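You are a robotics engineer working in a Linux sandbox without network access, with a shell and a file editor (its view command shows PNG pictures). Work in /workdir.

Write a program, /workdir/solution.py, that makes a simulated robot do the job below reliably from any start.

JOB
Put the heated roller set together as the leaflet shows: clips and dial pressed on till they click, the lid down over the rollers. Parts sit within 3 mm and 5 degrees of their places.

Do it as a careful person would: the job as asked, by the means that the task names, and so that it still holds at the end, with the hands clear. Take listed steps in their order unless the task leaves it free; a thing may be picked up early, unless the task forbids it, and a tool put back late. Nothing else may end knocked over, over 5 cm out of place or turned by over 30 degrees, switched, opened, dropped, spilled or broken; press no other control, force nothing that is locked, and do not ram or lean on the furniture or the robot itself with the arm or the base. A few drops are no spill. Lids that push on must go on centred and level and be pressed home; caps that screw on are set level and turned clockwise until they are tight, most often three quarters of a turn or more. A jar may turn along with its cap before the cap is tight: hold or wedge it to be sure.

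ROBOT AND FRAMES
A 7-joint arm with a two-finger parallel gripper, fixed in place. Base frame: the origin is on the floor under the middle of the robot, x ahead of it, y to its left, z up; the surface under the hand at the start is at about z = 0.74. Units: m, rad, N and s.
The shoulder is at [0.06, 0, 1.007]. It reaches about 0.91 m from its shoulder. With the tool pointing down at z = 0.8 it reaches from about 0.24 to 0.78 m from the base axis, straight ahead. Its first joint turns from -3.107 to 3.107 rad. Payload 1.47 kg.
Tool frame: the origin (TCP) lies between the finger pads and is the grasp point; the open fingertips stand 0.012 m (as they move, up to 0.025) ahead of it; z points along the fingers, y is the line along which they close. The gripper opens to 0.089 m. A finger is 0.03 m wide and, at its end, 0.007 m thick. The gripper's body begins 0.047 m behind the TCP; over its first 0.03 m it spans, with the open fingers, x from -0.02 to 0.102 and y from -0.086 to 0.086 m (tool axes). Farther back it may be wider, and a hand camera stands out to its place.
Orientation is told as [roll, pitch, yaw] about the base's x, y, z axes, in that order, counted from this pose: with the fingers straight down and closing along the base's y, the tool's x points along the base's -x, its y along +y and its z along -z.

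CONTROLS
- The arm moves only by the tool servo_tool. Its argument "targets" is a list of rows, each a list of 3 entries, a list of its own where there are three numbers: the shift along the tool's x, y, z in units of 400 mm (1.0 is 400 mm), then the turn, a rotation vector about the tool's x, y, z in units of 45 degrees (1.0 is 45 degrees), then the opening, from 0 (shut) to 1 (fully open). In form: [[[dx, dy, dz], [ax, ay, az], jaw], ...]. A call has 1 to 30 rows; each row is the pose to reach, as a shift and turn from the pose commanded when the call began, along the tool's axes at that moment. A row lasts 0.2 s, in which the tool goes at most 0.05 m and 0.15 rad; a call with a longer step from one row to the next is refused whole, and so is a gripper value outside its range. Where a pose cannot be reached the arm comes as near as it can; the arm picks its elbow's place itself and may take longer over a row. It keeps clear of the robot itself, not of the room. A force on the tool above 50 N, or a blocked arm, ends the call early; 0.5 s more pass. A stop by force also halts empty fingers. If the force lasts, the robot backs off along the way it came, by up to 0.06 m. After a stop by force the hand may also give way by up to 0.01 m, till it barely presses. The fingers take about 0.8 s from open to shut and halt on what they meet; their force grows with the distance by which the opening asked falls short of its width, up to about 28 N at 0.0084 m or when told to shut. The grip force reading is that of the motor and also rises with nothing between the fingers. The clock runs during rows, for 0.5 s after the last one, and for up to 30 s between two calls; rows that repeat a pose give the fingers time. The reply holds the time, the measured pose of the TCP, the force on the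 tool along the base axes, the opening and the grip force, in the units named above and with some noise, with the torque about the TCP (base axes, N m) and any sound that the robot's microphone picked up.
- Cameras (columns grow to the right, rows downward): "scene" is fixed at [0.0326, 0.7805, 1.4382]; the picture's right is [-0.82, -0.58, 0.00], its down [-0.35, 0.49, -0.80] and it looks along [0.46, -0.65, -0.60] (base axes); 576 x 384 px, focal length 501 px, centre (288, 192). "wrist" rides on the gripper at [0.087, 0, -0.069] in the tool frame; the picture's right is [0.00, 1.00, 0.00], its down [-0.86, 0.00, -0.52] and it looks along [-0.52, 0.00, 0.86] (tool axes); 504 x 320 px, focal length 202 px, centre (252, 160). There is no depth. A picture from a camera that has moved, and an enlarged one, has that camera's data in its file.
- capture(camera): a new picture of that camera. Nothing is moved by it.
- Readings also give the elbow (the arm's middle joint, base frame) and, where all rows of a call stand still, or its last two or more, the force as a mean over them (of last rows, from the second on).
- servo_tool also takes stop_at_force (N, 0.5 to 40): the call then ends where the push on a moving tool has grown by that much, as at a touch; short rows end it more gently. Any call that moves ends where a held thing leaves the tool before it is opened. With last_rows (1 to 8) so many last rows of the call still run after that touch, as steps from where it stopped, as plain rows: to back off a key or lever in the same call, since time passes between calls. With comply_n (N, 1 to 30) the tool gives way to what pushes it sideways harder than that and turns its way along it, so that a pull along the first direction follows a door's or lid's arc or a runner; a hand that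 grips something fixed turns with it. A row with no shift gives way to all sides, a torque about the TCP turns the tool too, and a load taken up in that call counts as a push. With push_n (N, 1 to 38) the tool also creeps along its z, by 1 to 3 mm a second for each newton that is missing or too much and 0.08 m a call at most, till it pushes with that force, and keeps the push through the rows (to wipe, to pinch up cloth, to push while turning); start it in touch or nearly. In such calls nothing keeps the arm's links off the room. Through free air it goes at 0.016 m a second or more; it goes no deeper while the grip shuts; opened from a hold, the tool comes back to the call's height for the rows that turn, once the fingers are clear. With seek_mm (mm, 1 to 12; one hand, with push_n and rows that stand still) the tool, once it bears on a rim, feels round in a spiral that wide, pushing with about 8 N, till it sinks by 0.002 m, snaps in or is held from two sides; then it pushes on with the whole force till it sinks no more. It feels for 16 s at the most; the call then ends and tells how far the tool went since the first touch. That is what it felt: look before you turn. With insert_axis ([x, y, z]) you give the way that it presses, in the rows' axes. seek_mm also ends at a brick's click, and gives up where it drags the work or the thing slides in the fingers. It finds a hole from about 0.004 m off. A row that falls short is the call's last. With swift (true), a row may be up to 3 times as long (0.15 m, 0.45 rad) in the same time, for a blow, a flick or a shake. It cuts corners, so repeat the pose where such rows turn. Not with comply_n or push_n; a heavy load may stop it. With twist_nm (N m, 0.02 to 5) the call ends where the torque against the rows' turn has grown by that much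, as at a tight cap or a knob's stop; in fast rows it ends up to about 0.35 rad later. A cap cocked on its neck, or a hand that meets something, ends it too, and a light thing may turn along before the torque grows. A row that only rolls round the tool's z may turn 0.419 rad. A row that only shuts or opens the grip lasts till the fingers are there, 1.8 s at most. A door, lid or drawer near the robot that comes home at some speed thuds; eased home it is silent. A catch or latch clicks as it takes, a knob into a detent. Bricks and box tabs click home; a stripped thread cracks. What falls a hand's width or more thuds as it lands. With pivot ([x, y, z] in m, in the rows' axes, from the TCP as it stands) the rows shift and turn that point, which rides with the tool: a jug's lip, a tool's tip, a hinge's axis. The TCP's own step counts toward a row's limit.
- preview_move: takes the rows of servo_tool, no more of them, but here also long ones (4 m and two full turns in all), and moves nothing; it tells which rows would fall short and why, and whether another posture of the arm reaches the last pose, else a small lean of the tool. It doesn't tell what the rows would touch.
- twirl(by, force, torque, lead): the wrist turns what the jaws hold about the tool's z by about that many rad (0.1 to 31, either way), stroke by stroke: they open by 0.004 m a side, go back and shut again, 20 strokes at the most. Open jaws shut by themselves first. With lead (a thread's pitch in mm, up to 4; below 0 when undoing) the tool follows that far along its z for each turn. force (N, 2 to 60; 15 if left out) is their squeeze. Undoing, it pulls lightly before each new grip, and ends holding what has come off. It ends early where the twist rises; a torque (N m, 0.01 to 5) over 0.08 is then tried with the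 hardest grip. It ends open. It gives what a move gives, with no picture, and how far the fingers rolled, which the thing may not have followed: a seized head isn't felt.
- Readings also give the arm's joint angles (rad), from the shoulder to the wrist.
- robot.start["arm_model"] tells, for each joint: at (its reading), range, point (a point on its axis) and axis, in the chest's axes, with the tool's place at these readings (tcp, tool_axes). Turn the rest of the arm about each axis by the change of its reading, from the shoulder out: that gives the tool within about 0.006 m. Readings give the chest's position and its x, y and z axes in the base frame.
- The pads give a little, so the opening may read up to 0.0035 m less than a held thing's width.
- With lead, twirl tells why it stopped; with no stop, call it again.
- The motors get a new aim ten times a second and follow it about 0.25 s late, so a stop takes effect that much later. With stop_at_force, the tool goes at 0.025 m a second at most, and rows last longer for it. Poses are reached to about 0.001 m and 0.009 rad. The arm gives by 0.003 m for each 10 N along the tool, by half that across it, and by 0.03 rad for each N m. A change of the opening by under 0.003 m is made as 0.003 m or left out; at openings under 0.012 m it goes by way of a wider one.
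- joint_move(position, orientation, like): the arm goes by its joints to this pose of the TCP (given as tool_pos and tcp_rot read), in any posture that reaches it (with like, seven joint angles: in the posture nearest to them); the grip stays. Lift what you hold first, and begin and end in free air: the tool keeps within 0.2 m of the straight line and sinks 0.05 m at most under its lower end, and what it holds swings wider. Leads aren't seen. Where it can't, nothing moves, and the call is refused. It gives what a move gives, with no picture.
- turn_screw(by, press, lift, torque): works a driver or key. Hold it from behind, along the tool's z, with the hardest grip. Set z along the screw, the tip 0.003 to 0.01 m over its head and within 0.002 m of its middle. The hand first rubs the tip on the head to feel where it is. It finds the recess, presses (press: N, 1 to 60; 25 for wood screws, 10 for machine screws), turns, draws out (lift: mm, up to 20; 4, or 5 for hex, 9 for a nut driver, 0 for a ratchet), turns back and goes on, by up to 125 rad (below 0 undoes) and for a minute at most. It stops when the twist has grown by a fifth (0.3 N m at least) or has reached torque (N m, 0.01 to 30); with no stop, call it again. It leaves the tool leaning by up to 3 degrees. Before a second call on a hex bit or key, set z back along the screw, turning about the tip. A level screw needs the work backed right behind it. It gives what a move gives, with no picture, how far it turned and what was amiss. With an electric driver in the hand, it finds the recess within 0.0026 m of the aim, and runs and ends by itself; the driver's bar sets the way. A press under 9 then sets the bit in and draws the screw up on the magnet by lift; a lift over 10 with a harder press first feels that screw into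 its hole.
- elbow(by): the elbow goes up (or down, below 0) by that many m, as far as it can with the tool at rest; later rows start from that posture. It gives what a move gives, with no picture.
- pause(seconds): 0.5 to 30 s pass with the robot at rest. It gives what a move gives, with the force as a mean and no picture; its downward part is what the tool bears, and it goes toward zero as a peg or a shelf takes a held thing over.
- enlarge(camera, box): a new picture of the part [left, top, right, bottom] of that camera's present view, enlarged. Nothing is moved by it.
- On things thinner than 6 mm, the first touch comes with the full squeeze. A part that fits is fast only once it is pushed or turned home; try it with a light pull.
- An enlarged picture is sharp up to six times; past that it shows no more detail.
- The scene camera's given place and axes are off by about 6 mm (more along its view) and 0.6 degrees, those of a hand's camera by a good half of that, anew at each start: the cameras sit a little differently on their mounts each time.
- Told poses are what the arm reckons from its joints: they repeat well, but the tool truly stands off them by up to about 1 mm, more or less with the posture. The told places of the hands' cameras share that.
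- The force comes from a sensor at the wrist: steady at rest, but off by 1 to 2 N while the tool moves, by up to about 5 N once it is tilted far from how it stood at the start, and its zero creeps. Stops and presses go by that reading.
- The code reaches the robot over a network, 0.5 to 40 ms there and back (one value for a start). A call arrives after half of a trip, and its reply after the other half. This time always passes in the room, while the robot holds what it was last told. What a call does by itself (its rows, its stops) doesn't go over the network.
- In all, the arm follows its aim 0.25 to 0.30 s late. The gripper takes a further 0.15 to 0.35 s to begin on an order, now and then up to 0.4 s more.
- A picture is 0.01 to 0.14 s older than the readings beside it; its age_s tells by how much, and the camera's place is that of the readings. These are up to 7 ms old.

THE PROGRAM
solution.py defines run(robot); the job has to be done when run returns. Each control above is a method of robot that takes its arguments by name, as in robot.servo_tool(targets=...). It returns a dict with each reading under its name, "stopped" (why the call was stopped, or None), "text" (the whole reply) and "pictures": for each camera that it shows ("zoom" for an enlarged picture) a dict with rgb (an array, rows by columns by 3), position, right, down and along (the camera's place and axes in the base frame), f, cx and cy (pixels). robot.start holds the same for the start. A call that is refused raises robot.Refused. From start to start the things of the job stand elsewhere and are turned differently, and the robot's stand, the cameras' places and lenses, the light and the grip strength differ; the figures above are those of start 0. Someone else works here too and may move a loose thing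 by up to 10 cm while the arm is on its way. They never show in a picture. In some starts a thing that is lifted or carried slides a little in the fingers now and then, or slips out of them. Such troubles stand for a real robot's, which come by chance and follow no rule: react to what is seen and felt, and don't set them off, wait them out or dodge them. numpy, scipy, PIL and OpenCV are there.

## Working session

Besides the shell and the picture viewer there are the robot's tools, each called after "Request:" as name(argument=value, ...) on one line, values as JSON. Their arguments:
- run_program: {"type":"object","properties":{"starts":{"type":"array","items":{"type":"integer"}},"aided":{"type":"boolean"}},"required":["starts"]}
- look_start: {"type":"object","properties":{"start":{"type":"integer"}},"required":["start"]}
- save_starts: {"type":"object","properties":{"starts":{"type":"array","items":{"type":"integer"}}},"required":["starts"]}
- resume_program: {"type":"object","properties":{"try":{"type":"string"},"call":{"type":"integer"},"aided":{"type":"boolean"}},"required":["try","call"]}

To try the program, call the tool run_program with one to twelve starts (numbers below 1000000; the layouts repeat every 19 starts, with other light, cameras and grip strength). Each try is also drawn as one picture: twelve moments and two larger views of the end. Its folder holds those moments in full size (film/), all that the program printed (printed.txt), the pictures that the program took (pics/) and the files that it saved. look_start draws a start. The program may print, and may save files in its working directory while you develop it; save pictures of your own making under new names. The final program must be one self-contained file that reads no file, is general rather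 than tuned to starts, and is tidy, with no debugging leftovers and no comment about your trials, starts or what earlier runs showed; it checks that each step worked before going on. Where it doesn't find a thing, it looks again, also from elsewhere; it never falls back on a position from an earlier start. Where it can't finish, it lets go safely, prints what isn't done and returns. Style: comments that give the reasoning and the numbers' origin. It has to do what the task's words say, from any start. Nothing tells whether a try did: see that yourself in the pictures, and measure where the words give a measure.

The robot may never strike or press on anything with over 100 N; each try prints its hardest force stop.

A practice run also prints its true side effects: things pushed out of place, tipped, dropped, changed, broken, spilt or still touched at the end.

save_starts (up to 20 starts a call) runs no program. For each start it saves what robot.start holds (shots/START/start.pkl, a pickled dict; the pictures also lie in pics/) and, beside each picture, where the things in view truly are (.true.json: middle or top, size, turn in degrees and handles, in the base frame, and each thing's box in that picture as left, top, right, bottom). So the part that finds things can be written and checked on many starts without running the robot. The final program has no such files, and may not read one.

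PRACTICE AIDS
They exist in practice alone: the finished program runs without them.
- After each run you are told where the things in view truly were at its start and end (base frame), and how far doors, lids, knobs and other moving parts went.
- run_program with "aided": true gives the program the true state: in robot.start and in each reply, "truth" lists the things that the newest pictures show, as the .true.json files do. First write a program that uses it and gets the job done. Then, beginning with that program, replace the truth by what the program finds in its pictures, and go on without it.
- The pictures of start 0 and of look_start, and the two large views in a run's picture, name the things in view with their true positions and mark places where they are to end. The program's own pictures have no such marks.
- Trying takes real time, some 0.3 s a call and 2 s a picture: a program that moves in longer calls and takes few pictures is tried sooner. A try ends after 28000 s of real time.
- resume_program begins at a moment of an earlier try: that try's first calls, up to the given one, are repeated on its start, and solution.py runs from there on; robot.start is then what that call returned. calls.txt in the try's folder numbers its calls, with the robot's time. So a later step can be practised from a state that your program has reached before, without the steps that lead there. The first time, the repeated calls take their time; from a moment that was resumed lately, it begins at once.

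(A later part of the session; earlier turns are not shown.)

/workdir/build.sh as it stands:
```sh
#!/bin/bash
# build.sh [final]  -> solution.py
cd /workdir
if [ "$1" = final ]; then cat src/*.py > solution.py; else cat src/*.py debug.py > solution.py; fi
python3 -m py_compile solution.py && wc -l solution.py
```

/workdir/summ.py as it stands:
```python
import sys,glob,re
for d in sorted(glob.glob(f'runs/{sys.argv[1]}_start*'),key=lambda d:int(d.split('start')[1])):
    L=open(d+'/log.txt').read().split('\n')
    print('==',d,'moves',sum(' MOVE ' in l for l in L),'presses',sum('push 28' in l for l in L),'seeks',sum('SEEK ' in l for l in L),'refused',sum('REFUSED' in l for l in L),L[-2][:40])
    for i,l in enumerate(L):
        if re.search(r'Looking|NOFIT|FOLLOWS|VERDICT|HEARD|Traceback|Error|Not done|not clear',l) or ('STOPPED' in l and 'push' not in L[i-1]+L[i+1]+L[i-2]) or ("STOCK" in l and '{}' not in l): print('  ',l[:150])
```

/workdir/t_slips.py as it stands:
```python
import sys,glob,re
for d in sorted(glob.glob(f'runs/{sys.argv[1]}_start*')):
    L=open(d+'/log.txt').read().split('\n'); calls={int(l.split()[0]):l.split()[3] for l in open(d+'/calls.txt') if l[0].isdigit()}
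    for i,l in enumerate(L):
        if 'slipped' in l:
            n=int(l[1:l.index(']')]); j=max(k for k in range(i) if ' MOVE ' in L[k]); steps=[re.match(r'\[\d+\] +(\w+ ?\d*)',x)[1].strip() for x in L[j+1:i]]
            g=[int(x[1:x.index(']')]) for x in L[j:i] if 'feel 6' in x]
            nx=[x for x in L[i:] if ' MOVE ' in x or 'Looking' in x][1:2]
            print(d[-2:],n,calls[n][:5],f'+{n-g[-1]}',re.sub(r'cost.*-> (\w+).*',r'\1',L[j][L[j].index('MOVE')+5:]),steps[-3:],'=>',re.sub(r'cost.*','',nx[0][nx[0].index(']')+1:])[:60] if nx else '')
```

```bash
cd /workdir; cat exp5.py | head -30; for s in 45 54 51; do echo == $s; grep -n "MOVE.*clip" runs/021_start$s/log.txt | cut -d: -f2 | awk '{printf "%s %s%s ", $1, substr($3,1,1), ($0 ~ /-> seat/ ? "S" : "t")}'; echo; done; python3 t_slips.py 021 | cut -c1-150
```

```text
_law = Job.look_at_warmer
def _law2(self, seat):
    _law(self, seat); self.scene.warmer = self.scene.warmer.shifted((0.0012, -0.0018, 0))
Job.look_at_warmer = _law2
_seat = Job.seat
_CNT = [0]
def _seat2(self):
    _seat(self); _CNT[0] += 1
    if _CNT[0] == 3: self.square_all(); raise Trouble('end')
Job.seat = _seat2
def _leave(self): pass
Job.leave = _leave
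_work = Job.work
def _work2(self):
    try: _work(self)
    except Trouble as t: _log('TROUBLE', t)
Job.work = _work2
== 45
[241] sS [264] sS [287] st [304] sS [347] st [368] sS [393] lt [410] lS [433] lt [450] lS [474] st [492] sS [519] st [537] sS [563] lt [580] lS 
== 54
[242] lt [259] lS [300] lt [318] lt [336] lS [359] st [376] sS [399] st [416] sS [438] st [457] sS [479] st [498] st [515] sS [554] st [576] sS [602] lt [624] lt [645] lS [686] lt [704] lt [721] lt [739] lS [762] lt [780] lt [799] lS 
== 51
[237] sS [260] st [317] lt [334] lS [356] st [373] sS [397] st [416] st [434] sS [458] st [478] sS [539] lt [559] lS [583] lt [602] lt [620] lS [644] lt [664] lt [681] lt [701] lS [724] lt [774] lS [800] lt [818] lt [864] lt [881] lS [907] lt [926] lt [944] lt [963] lS [989] st [1007] st [1025] sS 
43 460 servo +2 small clip [ 0.6527 -0.1091  0.7582] st0 seat ['feel 6', 'HEARD', 'STOPPED'] =>  MOVE small clip [ 0.6728 -0.2594  0.7582] st0 
43 557 servo +3 large clip [ 0.729  -0.255   0.7615] st0 table ['feel 6', 'HEARD', 'STOPPED'] =>  MOVE large clip [ 0.3852 -0.1958  0.7603] st0 
43 960 servo +2 large clip [ 0.3592 -0.3246  0.7618] st1 seat ['look', 'feel 6', 'STOPPED'] =>  MOVE large clip [ 0.3385 -0.2701  0.7529] st0 
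44 223 servo +2 large roller [0.5454 0.4053 0.7777] st1 seat ['look', 'feel 6', 'STOPPED'] =>  MOVE large roller [0.5467 0.4041 0.7776] st1 
44 464 servo +3 large clip [ 0.6046 -0.354   0.7615] st0 table ['feel 6', 'HEARD', 'STOPPED'] =>  MOVE large clip [ 0.6168 -0.2234  0.7681] st0 
44 572 servo +2 large clip! [0.5    0.044  0.7616] st0 table ['look', 'feel 6', 'STOPPED'] =>  MOVE large clip [0.5044 0.0015 0.7601] st0 
46 335 servo +3 large clip [ 0.6707 -0.2361  0.7624] st0 seat ['feel 6', 'HEARD', 'STOPPED'] =>  MOVE large clip [ 0.6458 -0.094   0.7587] st0 
46 541 servo +7 small clip! [0.7702 0.0425 0.8131] st-1 table ['feel 6', 'hand', 'STOPPED'] =>  MOVE small clip [ 0.3796 -0.3091  0.7623] st1 
48 413 servo +2 small clip [ 0.388  -0.316   0.7508] st0 table ['look', 'feel 6', 'STOPPED'] =>  MOVE small clip [ 0.3956 -0.3632  0.7576] st0 
48 609 servo +3 small clip [ 0.452  -0.212   0.7508] st0 table ['feel 6', 'HEARD', 'STOPPED'] =>  MOVE small clip [ 0.4993 -0.2561  0.7569] st0 
48 746 enlar +4 large clip! [ 0.4    -0.3     0.7617] st0 table ['REFUSED', 'HEARD', 'STOPPED'] =>  MOVE large clip [ 0.3    -0.4405  0.7631] st0 
49 646 servo +2 small clip! [0.428  0.02   0.7561] st0 seat ['look', 'feel 6', 'STOPPED'] =>  MOVE small clip [0.4345 0.0018 0.755 ] st0 
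49 976 joint +3 small clip [0.3    0.4    0.7622] st-1 seat ['feel 6', 'HEARD', 'STOPPED'] =>  MOVE small clip [0.4534 0.3428 0.7592] st0 
49 1227 joint +3 large clip! [0.344  0.36   0.7611] st0 table ['feel 6', 'HEARD', 'STOPPED'] =>  MOVE large clip [0.3908 0.2586 0.7602] st0 
50 114 servo +2 small roller [0.4366 0.2387 0.7704] st1 seat ['feel 6', 'HEARD', 'STOPPED'] =>  MOVE small roller [0.6324 0.274  0.7789] st1 
50 381 servo +2 large clip [ 0.6201 -0.2514  0.7614] st0 seat ['look', 'feel 6', 'STOPPED'] =>  MOVE large clip [ 0.6213 -0.2535  0.7613] st0 
50 800 joint +3 large clip! [0.436  0.248  0.7636] st1 seat ['feel 6', 'HEARD', 'STOPPED'] =>  MOVE large clip [0.3469 0.3987 0.7615] st0 
50 850 servo +3 large clip [0.3469 0.3987 0.7615] st0 table ['feel 6', 'HEARD', 'STOPPED'] =>  MOVE large clip [0.4284 0.2489 0.7625] st1 
50 1161 servo +2 large clip! [ 0.372  -0.164   0.7636] st-1 table ['look', 'feel 6', 'STOPPED'] =>  MOVE large clip [ 0.3098 -0.2004  0.7531] st0 
50 1279 servo +6 large clip! [ 0.5    -0.012   0.7625] st0 table ['hand', 'HEARD', 'STOPPED'] =>  MOVE large clip [0.5607 0.1971 0.7522] st0 
51 734 servo +3 large clip! [ 0.456  -0.1     0.7626] st-1 table ['feel 6', 'HEARD', 'STOPPED'] =>  MOVE large clip [ 0.494  -0.1093  0.7616] st1 
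51 827 servo +2 large clip! [ 0.384  -0.32    0.7626] st-1 table ['look', 'feel 6', 'STOPPED'] =>  MOVE large clip [ 0.3838 -0.2514  0.7533] st0 
52 310 servo +4 small clip! [ 0.6598 -0.0146  0.812 ] st-1 table ['look', 'feel 6', 'STOPPED'] =>  MOVE small clip [ 0.5197 -0.1278  0.7941] st0 
53 368 servo +3 small clip [ 0.6238 -0.2958  0.7575] st0 seat ['feel 6', 'HEARD', 'STOPPED'] =>  MOVE small clip [ 0.5792 -0.2625  0.763 ] st0 
53 665 servo +2 small clip [ 0.5981 -0.4011  0.7576] st0 table ['look', 'feel 6', 'STOPPED'] =>  MOVE small clip [ 0.6101 -0.364   0.7621] st0 
```

```bash
cd /workdir; ./build.sh
```

```text
2114 solution.py
```

Request:
run_program(starts=[55,56,57,58,59,60,61,62,63,64,65,66], aided=true)

```text
start 55: the program ran to its end; ended at 1634 s after 1120 calls; force stops 0; side effects: none; picture: runs/022_start55/film.png
truly, at the start (base frame, m): roller warmer middle [0.657, -0.151, 0.786], turned 74.0 degrees; large roller middle [0.515, 0.24, 0.778], turned -90.0 degrees; large roller middle [0.496, 0.063, 0.778], turned 173.0 degrees; large roller middle [0.585, 0.145, 0.778], turned -90.0 degrees; small roller middle [0.51, 0.175, 0.778], turned -90.0 degrees; small roller middle [0.405, 0.045, 0.77], turned 76.0 degrees; small roller middle [0.582, 0.22, 0.778], turned -90.0 degrees; small roller middle [0.583, 0.073, 0.778], turned -90.0 degrees; warmer lid middle [0.7, 0.145, 0.799], turned -90.0 degrees; large roller clip middle [0.523, -0.497, 0.765], turned 179.0 degrees; large roller clip middle [0.543, -0.416, 0.77], turned -110.0 degrees; large roller clip middle [0.671, -0.429, 0.765], turned -106.0 degrees; small roller clip middle [0.451, -0.455, 0.753], turned 58.0 degrees; small roller clip middle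 [0.678, -0.343, 0.761], turned -122.0 degrees; small roller clip middle [0.635, -0.558, 0.761], turned -107.0 degrees; small roller clip middle [0.608, -0.375, 0.77], turned -10.0 degrees
truly, at the end (base frame, m): roller warmer middle [0.657, -0.151, 0.786], turned 74.0 degrees; large roller middle [0.581, -0.21, 0.816], turned -138.0 degrees; large roller middle [0.623, -0.061, 0.816], turned 159.0 degrees; large roller middle [0.602, -0.136, 0.816], turned -120.0 degrees; small roller middle [0.691, -0.071, 0.816], turned -118.0 degrees; small roller middle [0.644, -0.237, 0.816], turned 52.0 degrees; small roller middle [0.66, -0.182, 0.816], turned -124.0 degrees; small roller middle [0.676, -0.126, 0.816], turned -143.0 degrees; warmer lid middle [0.7, 0.145, 0.799], turned -90.0 degrees; large roller clip middle [0.599, -0.135, 0.812], turned 75.0 degrees; large roller clip middle [0.62, -0.06, 0.812], turned 74.0 degrees; large roller clip middle [0.578, -0.21, 0.812], turned 74.0 degrees; small roller clip middle [0.673, -0.125, 0.812], turned 74.0 degrees; small roller clip middle [0.642, -0.237, 0.812], turned 74.0 degrees; small roller clip middle [0.635, -0.557, 0.761], turned -107.0 degrees; small roller clip middle [0.657, -0.181, 0.812], turned 74.0 degrees
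Looking again: the fingers did not close on the small roller alone.
Looking again: the small clip slipped out of the fingers.
Looking again: no small clip can be brought to its place.
Looking again: no small clip can be brought to its place.
Looking again: no small clip can be brought to its place.
Looking again: no small clip can be brought to its place.
Looking again: no small clip can be brought to its place.
Looking again: no small clip can be brought to its place.
Looking again: no small clip can be brought to its place.
Looking again: no small clip can be brought to its place.
Looking again: no small clip can be brought to its place.
Looking again: no small clip can be brought to its place.
Looking again: no small clip can be brought to its place.
Looking again: no small clip can be brought to its place.
Not done; not in place: 1 x small clip, 1 x lid

start 56: the program ran to its end; ended at 1463 s after 959 calls; force stops 0; side effects: none; picture: runs/022_start56/film.png
truly, at the start (base frame, m): roller warmer middle [0.7, 0.047, 0.786], turned -74.0 degrees; large roller middle [0.565, 0.44, 0.778], turned -90.0 degrees; large roller middle [0.565, 0.31, 0.778], turned -90.0 degrees; large roller middle [0.635, 0.345, 0.778], turned -90.0 degrees; small roller middle [0.372, 0.272, 0.77], turned -128.0 degrees; small roller middle [0.465, 0.289, 0.77], turned 115.0 degrees; small roller middle [0.636, 0.405, 0.778], turned 89.0 degrees; small roller middle [0.641, 0.241, 0.778], turned 118.0 degrees; warmer lid middle [0.75, 0.345, 0.799], turned -90.0 degrees; large roller clip middle [0.598, -0.319, 0.765], turned -163.0 degrees; large roller clip middle [0.454, -0.344, 0.757], turned 88.0 degrees; large roller clip middle [0.671,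 -0.239, 0.765], turned 70.0 degrees; small roller clip middle [0.482, -0.241, 0.753], turned -156.0 degrees; small roller clip middle [0.625, -0.157, 0.761], turned 120.0 degrees; small roller clip middle [0.74, -0.326, 0.761], turned -23.0 degrees; small roller clip middle [0.722, -0.15, 0.761], turned -41.0 degrees
truly, at the end (base frame, m): roller warmer middle [0.699, 0.047, 0.786], turned -74.0 degrees; large roller middle [0.773, -0.014, 0.816], turned -112.0 degrees; large roller middle [0.752, 0.062, 0.816], turned -102.0 degrees; large roller middle [0.731, 0.137, 0.816], turned -99.0 degrees; small roller middle [0.695, 0.016, 0.816], turned -167.0 degrees; small roller middle [0.679, 0.071, 0.816], turned 79.0 degrees; small roller middle [0.711, -0.04, 0.816], turned 58.0 degrees; small roller middle [0.664, 0.127, 0.816], turned 119.0 degrees; warmer lid middle [0.72, 0.053, 0.829], turned -74.0 degrees; large roller clip middle [0.735, 0.138, 0.812], turned -74.0 degrees; large roller clip middle [0.777, -0.013, 0.812], turned -75.0 degrees; large roller clip middle [0.756, 0.063, 0.812], turned -75.0 degrees; small roller clip middle [0.682, 0.072, 0.812], turned -74.0 degrees; small roller clip middle [0.666, 0.128, 0.812], turned -75.0 degrees; small roller clip middle [0.713, -0.039, 0.812], turned -74.0 degrees; small roller clip middle [0.697, 0.017, 0.812], turned -75.0 degrees
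Looking again: the small clip slipped out of the fingers.
Done.

start 57: the program ran to its end; ended at 1482 s after 909 calls; force stops 0; side effects: none; picture: runs/022_start57/film.png
truly, at the start (base frame, m): roller warmer middle [0.609, 0.107, 0.786], turned -92.0 degrees; large roller middle [0.495, 0.504, 0.778], turned 72.0 degrees; large roller middle [0.372, 0.289, 0.77], turned -129.0 degrees; large roller middle [0.585, 0.361, 0.778], turned 69.0 degrees; small roller middle [0.432, 0.394, 0.77], turned 29.0 degrees; small roller middle [0.472, 0.22, 0.77], turned 22.0 degrees; small roller middle [0.582, 0.482, 0.778], turned -44.0 degrees; small roller middle [0.765, 0.21, 0.77], turned 72.0 degrees; warmer lid middle [0.7, 0.395, 0.799], turned -90.0 degrees; large roller clip middle [0.348, -0.181, 0.757], turned -33.0 degrees; large roller clip middle [0.408, -0.305, 0.757], turned 49.0 degrees; large roller clip middle [0.674, -0.195, 0.765], turned 29.0 degrees; small roller clip middle [0.458, -0.178, 0.753], turned -138.0 degrees; small roller clip middle [0.598, -0.108, 0.761], turned -72.0 degrees; small roller clip middle [0.659, -0.137, 0.761], turned -168.0 degrees; small roller clip middle [0.667, -0.095, 0.761], turned 105.0 degrees
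truly, at the end (base frame, m): roller warmer middle [0.609, 0.107, 0.786], turned -92.0 degrees; large roller middle [0.663, 0.027, 0.816], turned 30.0 degrees; large roller middle [0.668, 0.183, 0.816], turned -159.0 degrees; large roller middle [0.665, 0.105, 0.816], turned 52.0 degrees; small roller middle [0.595, 0.02, 0.816], turned -24.0 degrees; small roller middle [0.598, 0.137, 0.816], turned 14.0 degrees; small roller middle [0.596, 0.078, 0.816], turned -70.0 degrees; small roller middle [0.6, 0.194, 0.816], turned 55.0 degrees; warmer lid middle [0.632, 0.106, 0.829], turned -92.0 degrees; large roller clip middle [0.666, 0.027, 0.812], turned -92.0 degrees; large roller clip middle [0.672, 0.183, 0.812], turned -92.0 degrees; large roller clip middle [0.669, 0.105, 0.812], turned -92.0 degrees; small roller clip middle [0.601, 0.136, 0.812], turned -92.0 degrees; small roller clip middle [0.597, 0.02, 0.812], turned -92.0 degrees; small roller clip middle [0.599, 0.078, 0.812], turned -91.0 degrees; small roller clip middle [0.603, 0.194, 0.812], turned -92.0 degrees
Done.

start 58: the program ran to its end; ended at 1870 s after 1349 calls; force stops 0; side effects: none; picture: runs/022_start58/film.png
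truly, at the start (base frame, m): roller warmer middle [0.605, -0.055, 0.786], turned -90.0 degrees; large roller middle [0.528, 0.327, 0.778], turned 175.0 degrees; large roller middle [0.415, 0.075, 0.77], turned -124.0 degrees; large roller middle [0.585, 0.245, 0.778], turned -90.0 degrees; small roller middle [0.411, 0.262, 0.77], turned 171.0 degrees; small roller middle [0.562, 0.173, 0.778], turned -82.0 degrees; small roller middle [0.582, 0.32, 0.778], turned -90.0 degrees; small roller middle [0.757, 0.043, 0.77], turned -140.0 degrees; warmer lid middle [0.7, 0.245, 0.799], turned -90.0 degrees; large roller clip middle [0.54, -0.399, 0.765], turned 176.0 degrees; large roller clip middle [0.55, -0.45, 0.765], turned -10.0 degrees; large roller clip middle [0.613, -0.348, 0.77], turned -60.0 degrees; small roller clip middle [0.468, -0.299, 0.753], turned -21.0 degrees; small roller clip middle [0.678, -0.249, 0.761], turned 101.0 degrees; small roller clip middle [0.681, -0.433, 0.761], turned -165.0 degrees; small roller clip middle [0.631, -0.26, 0.761], turned -149.0 degrees
truly, at the end (base frame, m): roller warmer middle [0.605, -0.055, 0.786], turned -90.0 degrees; large roller middle [0.661, -0.054, 0.816], turned 144.0 degrees; large roller middle [0.661, 0.023, 0.816], turned -134.0 degrees; large roller middle [0.661, -0.132, 0.816], turned -127.0 degrees; small roller middle [0.594, 0.033, 0.816], turned 131.0 degrees; small roller middle [0.594, -0.141, 0.816], turned -122.0 degrees; small roller middle [0.593, -0.026, 0.816], turned -122.0 degrees; small roller middle [0.593, -0.083, 0.816], turned -171.0 degrees; warmer lid middle [0.627, -0.054, 0.829], turned -90.0 degrees; large roller clip middle [0.665, -0.054, 0.812], turned -90.0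 degrees; large roller clip middle [0.665, -0.132, 0.812], turned -90.0 degrees; large roller clip middle [0.665, 0.023, 0.812], turned -90.0 degrees; small roller clip middle [0.596, -0.083, 0.812], turned -90.0 degrees; small roller clip middle [0.596, 0.033, 0.812], turned -90.0 degrees; small roller clip middle [0.596, -0.026, 0.812], turned -90.0 degrees; small roller clip middle [0.597, -0.141, 0.812], turned -90.0 degrees
Looking again: the small clip slipped out of the fingers.
Looking again: the arm falls short of the pose.
Looking again: the fingers did not close on the small clip alone.
Looking again: the small clip slipped out of the fingers.
Looking again: the small clip is not where it was.
Done.

start 59: the program ran to its end; ended at 1069 s after 750 calls; force stops 0; side effects: none; picture: runs/022_start59/film.png
truly, at the start (base frame, m): roller warmer middle [0.637, 0.037, 0.786], turned -88.0 degrees; large roller middle [0.515, 0.44, 0.778], turned -90.0 degrees; large roller middle [0.525, 0.26, 0.778], turned -160.0 degrees; large roller middle [0.532, 0.359, 0.778], turned -111.0 degrees; small roller middle [0.453, 0.387, 0.77], turned 80.0 degrees; small roller middle [0.473, 0.182, 0.77], turned 90.0 degrees; small roller middle [0.582, 0.42, 0.778], turned -90.0 degrees; small roller middle [0.583, 0.273, 0.778], turned -90.0 degrees; warmer lid middle [0.7, 0.345, 0.799], turned -90.0 degrees; large roller clip middle [0.576, -0.362, 0.765], turned -162.0 degrees; large roller clip middle [0.446, -0.262, 0.757], turned -43.0 degrees; large roller clip middle [0.689, -0.349, 0.765], turned 160.0 degrees; small roller clip middle [0.546, -0.26, 0.761], turned 27.0 degrees; small roller clip middle [0.695, -0.186, 0.761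], turned -138.0 degrees; small roller clip middle [0.617, -0.267, 0.761], turned -24.0 degrees; small roller clip middle [0.617, -0.197, 0.77], turned -12.0 degrees
truly, at the end (base frame, m): roller warmer middle [0.637, 0.037, 0.786], turned -88.0 degrees; large roller middle [0.691, 0.117, 0.816], turned -113.0 degrees; large roller middle [0.696, -0.039, 0.816], turned 170.0 degrees; large roller middle [0.693, 0.039, 0.816], turned -149.0 degrees; small roller middle [0.625, 0.066, 0.816], turned 38.0 degrees; small roller middle [0.623, 0.124, 0.816], turned 85.0 degrees; small roller middle [0.628, -0.05, 0.816], turned -115.0 degrees; small roller middle [0.627, 0.008, 0.816], turned -123.0 degrees; warmer lid middle [0.66, 0.038, 0.829], turned -88.0 degrees; large roller clip middle [0.697, 0.039, 0.812], turned -89.0 degrees; large roller clip middle [0.699, -0.039, 0.812], turned -88.0 degrees; large roller clip middle [0.694, 0.117, 0.812], turned -90.0 degrees; small roller clip middle [0.629, 0.008, 0.812], turned -90.0 degrees; small roller clip middle [0.625, 0.124, 0.812], turned -87.0 degrees; small roller clip middle [0.628, 0.066, 0.812], turned -88.0 degrees; small roller clip middle [0.631, -0.05, 0.812], turned -88.0 degrees
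Done.

start 60: the program ran to its end; ended at 1763 s after 1084 calls; force stops 0; side effects: none; picture: runs/022_start60/film.png
truly, at the start (base frame, m): roller warmer middle [0.71, 0.041, 0.786], turned 83.0 degrees; large roller middle [0.565, 0.44, 0.778], turned -90.0 degrees; large roller middle [0.433, 0.182, 0.77], turned 72.0 degrees; large roller middle [0.635, 0.345, 0.778], turned -90.0 degrees; small roller middle [0.416, 0.355, 0.77], turned 39.0 degrees; small roller middle [0.548, 0.278, 0.778], turned -49.0 degrees; small roller middle [0.632, 0.42, 0.778], turned -90.0 degrees; small roller middle [0.633, 0.273, 0.778], turned -90.0 degrees; warmer lid middle [0.75, 0.345, 0.799], turned -90.0 degrees; large roller clip middle [0.514, -0.356, 0.757], turned -31.0 degrees; large roller clip middle [0.601, -0.266, 0.765], turned -139.0 degrees; large roller clip middle [0.729, -0.191, 0.765], turned 64.0 degrees; small roller clip middle [0.521, -0.266, 0.753], turned 2.0 degrees; small roller clip middle [0.662, -0.347, 0.761], turned 147.0 degrees; small roller clip middle [0.716, -0.362, 0.761], turned 40.0 degrees; small roller clip middle [0.672, -0.142, 0.761], turned 74.0 degrees
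truly, at the end (base frame, m): roller warmer middle [0.711, 0.041, 0.786], turned 83.0 degrees; large roller middle [0.645, -0.029, 0.816], turned -112.0 degrees; large roller middle [0.654, 0.048, 0.816], turned 53.0 degrees; large roller middle [0.664, 0.126, 0.816], turned -88.0 degrees; small roller middle [0.733, 0.125, 0.816], turned 24.0 degrees; small roller middle [0.718, 0.01, 0.816], turned -80.0 degrees; small roller middle [0.725, 0.068, 0.816], turned -113.0 degrees; small roller middle [0.71, -0.047, 0.816], turned -114.0 degrees; warmer lid middle [0.688, 0.044, 0.829], turned -98.0 degrees; large roller clip middle [0.642, -0.029, 0.812], turned 83.0 degrees; large roller clip middle [0.651, 0.048, 0.812], turned 82.0 degrees; large roller clip middle [0.661, 0.126, 0.812], turned 82.0 degrees; small roller clip middle [0.723, 0.068, 0.812], turned 84.0 degrees; small roller clip middle [0.715, 0.011, 0.812], turned 83.0 degrees; small roller clip middle [0.73, 0.126, 0.812], turned 83.0 degrees; small roller clip middle [0.708, -0.047, 0.812], turned 84.0 degrees
Done.

start 61: the program ran to its end; ended at 1983 s after 1884 calls; force stops 0; side effects: hr small clip3 on the floor; picture: runs/022_start61/film.png
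truly, at the start (base frame, m): roller warmer middle [0.703, -0.018, 0.786], turned -89.0 degrees; large roller middle [0.615, 0.39, 0.778], turned -90.0 degrees; large roller middle [0.489, 0.229, 0.77], turned -12.0 degrees; large roller middle [0.685, 0.295, 0.778], turned -90.0 degrees; small roller middle [0.61, 0.325, 0.778], turned -90.0 degrees; small roller middle [0.657, 0.211, 0.778], turned 49.0 degrees; small roller middle [0.682, 0.37, 0.778], turned -90.0 degrees; small roller middle [0.855, 0.097, 0.77], turned -31.0 degrees; warmer lid middle [0.8, 0.295, 0.799], turned -90.0 degrees; large roller clip middle [0.451, -0.298, 0.757], turned 173.0 degrees; large roller clip middle [0.559, -0.338, 0.757], turned -132.0 degrees; large roller clip middle [0.713, -0.298, 0.77], turned -60.0 degrees; small roller clip middle [0.562, -0.253, 0.753], turned 151.0 degrees; small roller clip middle [0.644, -0.203, 0.77], turned -110.0 degrees; small roller clip middle [0.684, -0.39, 0.761], turned -167.0 degrees; small roller clip middle [0.727, -0.243, 0.761], turned 4.0 degrees
truly, at the end (base frame, m): roller warmer middle [0.703, -0.018, 0.786], turned -89.0 degrees; large roller middle [0.757, 0.061, 0.816], turned -119.0 degrees; large roller middle [0.759, -0.017, 0.816], turned -35.0 degrees; large roller middle [0.761, -0.094, 0.816], turned -122.0 degrees; small roller middle [0.693, -0.105, 0.816], turned -137.0 degrees; small roller middle [0.69, 0.011, 0.816], turned 19.0 degrees; small roller middle [0.692, -0.047, 0.816], turned -112.0 degrees; small roller middle [0.69, 0.069, 0.816], turned -14.0 degrees; warmer lid middle [0.8, 0.295, 0.799], turned -90.0 degrees; large roller clip middle [0.761, 0.061, 0.812], turned -89.0 degrees;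 large roller clip middle [0.762, -0.017, 0.812], turned -89.0 degrees; large roller clip middle [0.764, -0.094, 0.812], turned -89.0 degrees; small roller clip middle [0.692, 0.069, 0.812], turned -89.0 degrees; small roller clip middle [0.693, 0.011, 0.812], turned -89.0 degrees; small roller clip middle [0.694, -0.047, 0.812], turned -88.0 degrees; heat dial middle [0.633, -0.104, 0.788], turned -89.0 degrees
Looking again: the fingers did not close on the small roller alone.
Looking again: the small clip slipped out of the fingers.
Looking again: no small clip can be brought to its place.
Looking again: no small clip can be brought to its place.
Looking again: no small clip can be brought to its place.
Looking again: no small clip can be brought to its place.
Looking again: no small clip can be brought to its place.
Looking again: no small clip can be brought to its place.
Looking again: no small clip can be brought to its place.
Looking again: no small clip can be brought to its place.
Looking again: no small clip can be brought to its place.
Looking again: no small clip can be brought to its place.
Looking again: no small clip can be brought to its place.
Looking again: no small clip can be brought to its place.
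Not done; not in place: 1 x small clip, 1 x lid

start 62: the program ran to its end; ended at 1373 s after 902 calls; force stops 0; side effects: none; picture: runs/022_start62/film.png
truly, at the start (base frame, m): roller warmer middle [0.668, 0.093, 0.786], turned -4.0 degrees; large roller middle [0.565, 0.489, 0.778], turned -92.0 degrees; large roller middle [0.437, 0.323, 0.77], turned 7.0 degrees; large roller middle [0.632, 0.392, 0.778], turned -92.0 degrees; small roller middle [0.367, 0.437, 0.77], turned -165.0 degrees; small roller middle [0.43, 0.244, 0.77], turned 132.0 degrees; small roller middle [0.623, 0.504, 0.778], turned -120.0 degrees; small roller middle [0.574, 0.398, 0.778], turned 145.0 degrees; warmer lid middle [0.747, 0.389, 0.799], turned -92.0 degrees; large roller clip middle [0.453, -0.284, 0.757], turned 163.0 degrees; large roller clip middle [0.471, -0.15, 0.757], turned 3.0 degrees; large roller clip middle [0.729, -0.315, 0.766], turned -85.0 degrees; small roller clip middle [0.574, -0.265, 0.761], turned 75.0 degrees; small roller clip middle [0.672, -0.261, 0.761], turned -165.0 degrees; small roller clip middle [0.652, -0.11, 0.761], turned -26.0 degrees; small roller clip middle [0.727, -0.095, 0.761], turned 103.0 degrees
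truly, at the end (base frame, m): roller warmer middle [0.668, 0.093, 0.786], turned -4.0 degrees; large roller middle [0.749, 0.143, 0.816], turned -119.0 degrees; large roller middle [0.672, 0.149, 0.816], turned -24.0 degrees; large roller middle [0.594, 0.155, 0.816], turned -108.0 degrees; small roller middle [0.696, 0.079, 0.816], turned 156.0 degrees; small roller middle [0.58, 0.088, 0.816], turned 102.0 degrees; small roller middle [0.754, 0.076, 0.816], turned -146.0 degrees; small roller middle [0.639, 0.084, 0.816], turned 120.0 degrees; warmer lid middle [0.669, 0.115, 0.829], turned 176.0 degrees; large roller clip middle [0.594, 0.159, 0.812], turned -4.0 degrees; large roller clip middle [0.672, 0.152, 0.812], turned -4.0 degrees; large roller clip middle [0.75, 0.147, 0.812], turned -4.0 degrees; small roller clip middle [0.754, 0.078, 0.812], turned -4.0 degrees; small roller clip middle [0.639, 0.086, 0.812], turned -4.0 degrees; small roller clip middle [0.58, 0.09, 0.812], turned -3.0 degrees; small roller clip middle [0.696, 0.082, 0.812], turned -3.0 degrees
Looking again: the fingers did not close on the large roller alone.
Done.

start 63: the program ran to its end; ended at 1354 s after 924 calls; force stops 0; side effects: none; picture: runs/022_start63/film.png
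truly, at the start (base frame, m): roller warmer middle [0.696, -0.009, 0.786], turned -90.0 degrees; large roller middle [0.545, 0.405, 0.778], turned 5.0 degrees; large roller middle [0.392, 0.14, 0.77], turned -52.0 degrees; large roller middle [0.635, 0.295, 0.778], turned -90.0 degrees; small roller middle [0.56, 0.325, 0.778], turned -90.0 degrees; small roller middle [0.546, 0.189, 0.778], turned 33.0 degrees; small roller middle [0.638, 0.356, 0.778], turned 70.0 degrees; small roller middle [0.633, 0.223, 0.778], turned -90.0 degrees; warmer lid middle [0.75, 0.295, 0.799], turned -90.0 degrees; large roller clip middle [0.604, -0.354, 0.765], turned 40.0 degrees; large roller clip middle [0.445, -0.37, 0.757], turned 79.0 degrees; large roller clip middle [0.696, -0.386, 0.765], turned 71.0 degrees; small roller clip middle [0.494, -0.283, 0.753], turned -7.0 degrees; small roller clip middle [0.594, -0.203, 0.77], turned -110.0 degrees; small roller clip middle [0.718, -0.239, 0.761], turned -131.0 degrees; small roller clip middle [0.658, -0.225, 0.77], turned -10.0 degrees
truly, at the end (base frame, m): roller warmer middle [0.696, -0.01, 0.786], turned -90.0 degrees; large roller middle [0.752, 0.068, 0.816], turned -12.0 degrees; large roller middle [0.751, -0.088, 0.816], turned -140.0 degrees; large roller middle [0.752, -0.01, 0.816], turned -98.0 degrees; small roller middle [0.683, -0.096, 0.816], turned -142.0 degrees; small roller middle [0.684, 0.019, 0.816], turned 13.0 degrees; small roller middle [0.684, 0.078, 0.816], turned 44.0 degrees; small roller middle [0.684, -0.038, 0.816], turned -105.0 degrees; warmer lid middle [0.719, -0.01, 0.829], turned -90.0 degrees; large roller clip middle [0.755, -0.088, 0.812], turned -91.0 degrees; large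 roller clip middle [0.756, 0.068, 0.812], turned -91.0 degrees; large roller clip middle [0.755, -0.01, 0.812], turned -91.0 degrees; small roller clip middle [0.687, 0.078, 0.812], turned -90.0 degrees; small roller clip middle [0.687, 0.019, 0.812], turned -90.0 degrees; small roller clip middle [0.686, -0.038, 0.812], turned -89.0 degrees; small roller clip middle [0.686, -0.096, 0.812], turned -90.0 degrees
Looking again: the fingers did not close on the dial alone.
Looking again: the large clip slipped out of the fingers.
Looking again: the large clip slipped out of the fingers.
Done.

start 64: the program ran to its end; ended at 900 s after 642 calls; force stops 0; side effects: none; picture: runs/022_start64/film.png
truly, at the start (base frame, m): roller warmer middle [0.691, -0.006, 0.786], turned -100.0 degrees; large roller middle [0.565, 0.39, 0.778], turned -90.0 degrees; large roller middle [0.551, 0.191, 0.778], turned -45.0 degrees; large roller middle [0.616, 0.308, 0.778], turned 24.0 degrees; small roller middle [0.503, 0.364, 0.77], turned -6.0 degrees; small roller middle [0.502, 0.289, 0.77], turned 15.0 degrees; small roller middle [0.632, 0.37, 0.778], turned -90.0 degrees; small roller middle [0.633, 0.223, 0.778], turned -90.0 degrees; warmer lid middle [0.75, 0.295, 0.799], turned -90.0 degrees; large roller clip middle [0.571, -0.27, 0.765], turned 175.0 degrees; large roller clip middle [0.412, -0.408, 0.757], turned -172.0 degrees; large roller clip middle [0.674, -0.188, 0.765], turned -95.0 degrees; small roller clip middle [0.586, -0.332, 0.77], turned -160.0 degrees; small roller clip middle [0.595, -0.203, 0.77], turned -110.0 degrees; small roller clip middle [0.669, -0.391, 0.761], turned 64.0 degrees; small roller clip middle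 [0.726, -0.32, 0.761], turned 125.0 degrees
truly, at the end (base frame, m): roller warmer middle [0.691, -0.006, 0.786], turned -100.0 degrees; large roller middle [0.76, 0.061, 0.816], turned -109.0 degrees; large roller middle [0.746, -0.016, 0.816], turned -58.0 degrees; large roller middle [0.733, -0.092, 0.816], turned 2.0 degrees; small roller middle [0.684, 0.025, 0.816], turned -49.0 degrees; small roller middle [0.664, -0.089, 0.816], turned -24.0 degrees; small roller middle [0.674, -0.032, 0.816], turned -128.0 degrees; small roller middle [0.694, 0.082, 0.816], turned -97.0 degrees; warmer lid middle [0.713, -0.011, 0.829], turned -100.0 degrees; large roller clip middle [0.763, 0.06, 0.812], turned -100.0 degrees; large roller clip middle [0.75, -0.016, 0.812], turned -100.0 degrees; large roller clip middle [0.736, -0.093, 0.812], turned -101.0 degrees; small roller clip middle [0.677, -0.033, 0.812], turned -100.0 degrees; small roller clip middle [0.667, -0.09, 0.812], turned -100.0 degrees; small roller clip middle [0.687, 0.024, 0.812], turned -100.0 degrees; small roller clip middle [0.697, 0.082, 0.812], turned -100.0 degrees
Done.

start 65: the program ran to its end; ended at 1128 s after 712 calls; force stops 0; side effects: none; picture: runs/022_start65/film.png
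truly, at the start (base frame, m): roller warmer middle [0.684, 0.06, 0.786], turned 161.0 degrees; large roller middle [0.565, 0.44, 0.778], turned -90.0 degrees; large roller middle [0.434, 0.192, 0.77], turned -89.0 degrees; large roller middle [0.635, 0.345, 0.778], turned -90.0 degrees; small roller middle [0.49, 0.39, 0.77], turned -63.0 degrees; small roller middle [0.58, 0.283, 0.778], turned -153.0 degrees; small roller middle [0.638, 0.43, 0.778], turned -60.0 degrees; small roller middle [0.644, 0.246, 0.778], turned 115.0 degrees; warmer lid middle [0.75, 0.345, 0.799], turned -90.0 degrees; large roller clip middle [0.514, -0.239, 0.757], turned -138.0 degrees; large roller clip middle [0.513, -0.362, 0.757], turned 168.0 degrees; large roller clip middle [0.671, -0.237, 0.765], turned 151.0 degrees; small roller clip middle [0.586, -0.282, 0.77], turned -160.0 degrees; small roller clip middle [0.595, -0.153, 0.77], turned -110.0 degrees; small roller clip middle [0.734, -0.291, 0.761], turned -21.0 degrees; small roller clip middle [0.659, -0.175, 0.77], turned -10.0 degrees
truly, at the end (base frame, m): roller warmer middle [0.682, 0.06, 0.786], turned 161.0 degrees; large roller middle [0.59, 0.031, 0.816], turned -122.0 degrees; large roller middle [0.664, 0.006, 0.816], turned -119.0 degrees; large roller middle [0.738, -0.019, 0.816], turned -110.0 degrees; small roller middle [0.713, 0.062, 0.816], turned -88.0 degrees; small roller middle [0.659, 0.08, 0.816], turned -169.0 degrees; small roller middle [0.768, 0.043, 0.816], turned -79.0 degrees; small roller middle [0.603, 0.098, 0.816], turned 101.0 degrees; warmer lid middle [0.675, 0.038, 0.829], turned 161.0 degrees; large roller clip middle [0.589, 0.028, 0.812], turned 161.0 degrees; large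 roller clip middle [0.663, 0.003, 0.812], turned 162.0 degrees; large roller clip middle [0.737, -0.022, 0.812], turned 162.0 degrees; small roller clip middle [0.658, 0.078, 0.812], turned 161.0 degrees; small roller clip middle [0.712, 0.059, 0.812], turned 161.0 degrees; small roller clip middle [0.767, 0.04, 0.812], turned 160.0 degrees; small roller clip middle [0.602, 0.096, 0.812], turned 161.0 degrees
Done.

start 66: the program ran to its end; ended at 1018 s after 667 calls; force stops 0; side effects: none; picture: runs/022_start66/film.png
truly, at the start (base frame, m): roller warmer middle [0.624, -0.08, 0.786], turned -10.0 degrees; large roller middle [0.512, 0.354, 0.778], turned -77.0 degrees; large roller middle [0.343, 0.184, 0.77], turned -132.0 degrees; large roller middle [0.585, 0.245, 0.778], turned -90.0 degrees; small roller middle [0.379, 0.294, 0.77], turned 23.0 degrees; small roller middle [0.517, 0.147, 0.778], turned -90.0 degrees; small roller middle [0.582, 0.32, 0.778], turned -90.0 degrees; small roller middle [0.723, 0.083, 0.77], turned 128.0 degrees; warmer lid middle [0.7, 0.245, 0.799], turned -90.0 degrees; large roller clip middle [0.556, -0.456, 0.765], turned 136.0 degrees; large roller clip middle [0.516, -0.356, 0.765], turned 95.0 degrees; large roller clip middle [0.671, -0.456, 0.765], turned 177.0 degrees; small roller clip middle [0.333, -0.3, 0.753], turned 73.0 degrees; small roller clip middle [0.662, -0.255, 0.761], turned 90.0 degrees; small roller clip middle [0.668, -0.332, 0.761], turned -101.0 degrees; small roller clip middle [0.621, -0.25, 0.761], turned 8.0 degrees
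truly, at the end (base frame, m): roller warmer middle [0.624, -0.08, 0.786], turned -10.0 degrees; large roller middle [0.634, -0.025, 0.816], turned -106.0 degrees; large roller middle [0.711, -0.038, 0.816], turned -172.0 degrees; large roller middle [0.558, -0.011, 0.816], turned -113.0 degrees; small roller middle [0.593, -0.086, 0.816], turned -34.0 degrees; small roller middle [0.65, -0.096, 0.816], turned -114.0 degrees; small roller middle [0.536, -0.076, 0.816], turned -130.0 degrees; small roller middle [0.707, -0.107, 0.816], turned 56.0 degrees; warmer lid middle [0.629, -0.058, 0.829], turned 169.0 degrees; large roller clip middle [0.635, -0.021, 0.812], turned -10.0 degrees; large roller clip middle [0.712, -0.035, 0.812], turned -10.0 degrees; large roller clip middle [0.558, -0.007, 0.812], turned -10.0 degrees; small roller clip middle [0.651, -0.094, 0.812], turned -11.0 degrees; small roller clip middle [0.594, -0.084, 0.812], turned -12.0 degrees; small roller clip middle [0.536, -0.073, 0.812], turned -10.0 degrees; small roller clip middle [0.708, -0.104, 0.812], turned -9.0 degrees
Looking again: the fingers did not close on the dial alone.
Done.
```

```bash
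cd /workdir; python3 summ.py 022 | awk '!s[$2 $3 $4 $5 $6 $7 $8 $9]++ || /^==/ || /VERDICT/' | cut -c1-130
```

```text
== runs/022_start55 moves 28 presses 1 seeks 1 refused 0 [1120] real 2648 cpu 487
   [178] PRINT Looking again: the fingers did not close on the small roller alone.
   [494]   HEARD thud
   [494]   STOPPED the held thing left the tool; the commanded pose is now the measured one [0.1, -0.3, -0.2]
   [494] PRINT Looking again: the small clip slipped out of the fingers.
   [711] PRINT Looking again: no small clip can be brought to its place.
   [1120] VERDICT ['heat dial?', 'small roller clip [-16. -55.   0.] 0deg tilt0', 'warmer lid [ 65. 290. -30.] 16deg tilt0']
   [1120] PRINT Not done; not in place: 1 x small clip, 1 x lid
== runs/022_start56 moves 38 presses 0 seeks 2 refused 2 [959] real 2278 cpu 157
   [558]   STOPPED stopped in row 18: the held thing left the tool; the commanded pose is now the measured one [0.2, -0.2, 0.1]
   [959] VERDICT ['heat dial?', 'large roller [-2. -2. -0.] 0deg tilt0', 'large roller clip [-2. -2.  0.] -1deg tilt0']
== runs/022_start57 moves 39 presses 0 seeks 2 refused 1 [909] real 2279 cpu 196
   [563]   FOLLOWS [np.float64(0.31), np.float64(0.51)] [np.float64(0.7872), np.float64(0.8188)]
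   [909] VERDICT ['heat dial?']
== runs/022_start58 moves 43 presses 0 seeks 1 refused 5 [1349] real 3015 cpu 286
   [518]   STOPPED stopped in row 4: the held thing left the tool; the commanded pose is now the measured one [0.9, 1.4, -1.4]
   [611]   NOFIT [0.0031 0.01  ] False
   [619] PRINT Looking again: the arm falls short of the pose.
   [973]   NOFIT [-0.0006  0.01  ] True
   [1083] PRINT Looking again: the small clip is not where it was.
   [1349] VERDICT ['heat dial?']
== runs/022_start59 moves 28 presses 0 seeks 1 refused 1 [750] real 1671 cpu 86
   [750] VERDICT ['heat dial?']
== runs/022_start60 moves 43 presses 5 seeks 0 refused 0 [1084] real 2685 cpu 261
   [1084] VERDICT ['heat dial?']
== runs/022_start61 moves 25 presses 0 seeks 0 refused 0 [1884] real 3135 cpu 378
   [345]   STOPPED stopped in row 23: the held thing left the tool; the commanded pose is now the measured one [1.1, 0.8, 1.1]
   [346]   HEARD thud, thud
   [384] STOCK missing {'small clip': 1} loose 5 table 0.7409 mount [-0.0009 -0.0017  0.0019] minq 0.81
   [464]   NOFIT [-0.0002  0.01  ] True
   [772] STOCK missing {'small clip': 1} loose 2 table 0.7409 mount [-0.0009 -0.0017  0.0019] minq 0.42
   [825] STOCK missing {'small clip': 1} loose 1 table 0.7409 mount [-0.0009 -0.0017  0.0019] minq 0.81
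   [1884] VERDICT ['small roller clip [-2. 58.  0.] 1deg tilt0', 'warmer lid [ 75. 313. -30.] -1deg tilt0']
== runs/022_start62 moves 33 presses 1 seeks 1 refused 0 [902] real 2130 cpu 144
   [362]   FOLLOWS [np.float64(0.34), np.float64(0.42)] [np.float64(0.786), np.float64(0.8203)]
   [902] VERDICT ['heat dial?']
== runs/022_start63 moves 34 presses 0 seeks 1 refused 0 [924] real 2190 cpu 182
   [384]   STOPPED stopped in row 8: the held thing left the tool; the commanded pose is now the measured one [-0.9, 0.0, 0.4]
   [384] PRINT Looking again: the large clip slipped out of the fingers.
   [434]   STOPPED stopped in row 26: the held thing left the tool; the commanded pose is now the measured one [-0.9, 0.0, 0.3]
   [924] VERDICT ['heat dial?']
== runs/022_start64 moves 25 presses 0 seeks 0 refused 2 [642] real 1401 cpu 63
   [642] VERDICT ['heat dial?']
== runs/022_start65 moves 28 presses 0 seeks 1 refused 0 [712] real 1741 cpu 139
   [712] VERDICT ['heat dial?']
== runs/022_start66 moves 25 presses 0 seeks 2 refused 0 [667] real 1584 cpu 128
   [667] VERDICT ['heat dial?']
```

```bash
cd /workdir; cat t_no.py | head -30; cat show.sh; ./show.sh 022_start61 325 347 170; echo; ./show.sh 022_start55 168 180 150;  ./show.sh 022_start63 60 70 150
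```

```text
from dev import *
def plan_pic(sc,extra=()):
    g=sc.ground; im=np.zeros(g.bare.shape+(3,),np.uint8); im[g.bare]=(150,120,70); im[g.floors>sc.arm.table+.004]=(170,170,170); im[g.tops>sc.arm.table+.009]=(90,90,90); im[g.tops>sc.arm.table+.012]=(200,60,60)
    S=4; im=cv2.resize(im,None,fx=S,fy=S,interpolation=cv2.INTER_NEAREST)
    px=lambda P:((P[:,:2]-WORKSPACE[0])/.004*S+S/2)[:,::-1]
    for t in [Thing(BARE_WARMER,sc.warmer)]+sc.seated()+sc.loose:
        for pc in t.kind.pieces: fill(im,px(t.pose(pc)),{'pink':(255,130,170),'purple':(150,80,220),None:(40,40,40)}[t.kind.colour])
    return np.ascontiguousarray(im[::-1,::-1])
if __name__=='__main__':
  ims=[]
  for run,m in (('44',788),('50',None),('43',1040),('51',502)):
    fs=sorted(glob.glob(f'runs/021_start{run}/m*.pkl')); f=[x for x in fs if m is None or int(x[-8:-4])<=m][-1]
    job=state(f); sc=job.scene; print(f,[(_t.kind.name,len(_t.kind.twins),_t.middle,_t.stance,_t.pose.R[:,2].round(2),_t.pose.R[2,1].round(2)) for _t in sc.loose], sc.warmer.p, len(sc.filled), sc.free_spots())
    ims.append(plan_pic(sc))
  sheet(ims,2,scale=0.6)
#!/bin/bash
awk -v a=$2 -v b=$3 '{n=substr($1,2)+0; if(n>=a&&n<=b)print}' /workdir/runs/$1/log.txt | cut -c1-${4:-165}
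[326]   warmer q0.84 [ 0.3 -0.   0.5]mm [ 0.  0. -0.]deg [ 0.7255 -0.0164  0.7403] -88.9
[329]   feel 8 free=True off [0.4 0.1 5.9] F [-2.6 -1.   5.7] o0.0425 click=False
[333]   push 22 1.8/9 1.6/14 0.4/17 0.7/2 g27.0 click=True
[335] MOVE small clip [ 0.6841 -0.3888  0.7581] st0 cost 1.7 m0.004 L50 tw-46 w0.032 -> table [ 0.404  -0.188   0.7849] up-1 L40 tw-16 3s
[339]   look small clip q0.75 [0.4 0.4 0.3]mm [ 0.5  0.1 -0.1]deg [ 0.6845 -0.3884  0.7584]
[342]   feel 6 free=True off [-0.4  0.6  0.3] F [ 1.7 -1.1  0. ] o0.0461 click=True
[345]   HEARD thud
[345]   STOPPED stopped in row 23: the held thing left the tool; the commanded pose is now the measured one [1.1, 0.8, 1.1]
[345] PRINT Looking again: the small clip slipped out of the fingers.
[346]   HEARD thud, thud

[169]   look large roller q0.96 [-0.   0.4 -0.6]mm [-0.   0.3  0.4]deg [ 0.6231 -0.0603  0.8153]
[169] MOVE small roller [0.5818 0.073  0.7782] st1 cost 0.0 m0.004 L0 tw6 w0.026 -> seat [ 0.6753 -0.1262  0.7859] up1 L0 tw-4 0s
[173]   look small roller q0.94 [ 0.1 -0.1 -0.6]mm [ 0.   0.2 -0. ]deg [0.5818 0.0729 0.7776]
[176]   feel 6 free=True off [ 0.   0.8 -0.3] F [ 0.1 -0.3  0. ] o0.0397 click=False
[178] PRINT Looking again: the fingers did not close on the small roller alone.
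[63]   look dial q0.92 [0.4 0.3 0.3]mm [-0.1 -0.1 -0.1]deg [ 0.6896 -0.3069  0.7577]
[66]   feel 6 free=True off [-0.3  0.4  0.7] F [-0.5  0.1 -0.2] o0.0399 click=False
[68] PRINT Looking again: the fingers did not close on the dial alone.
```

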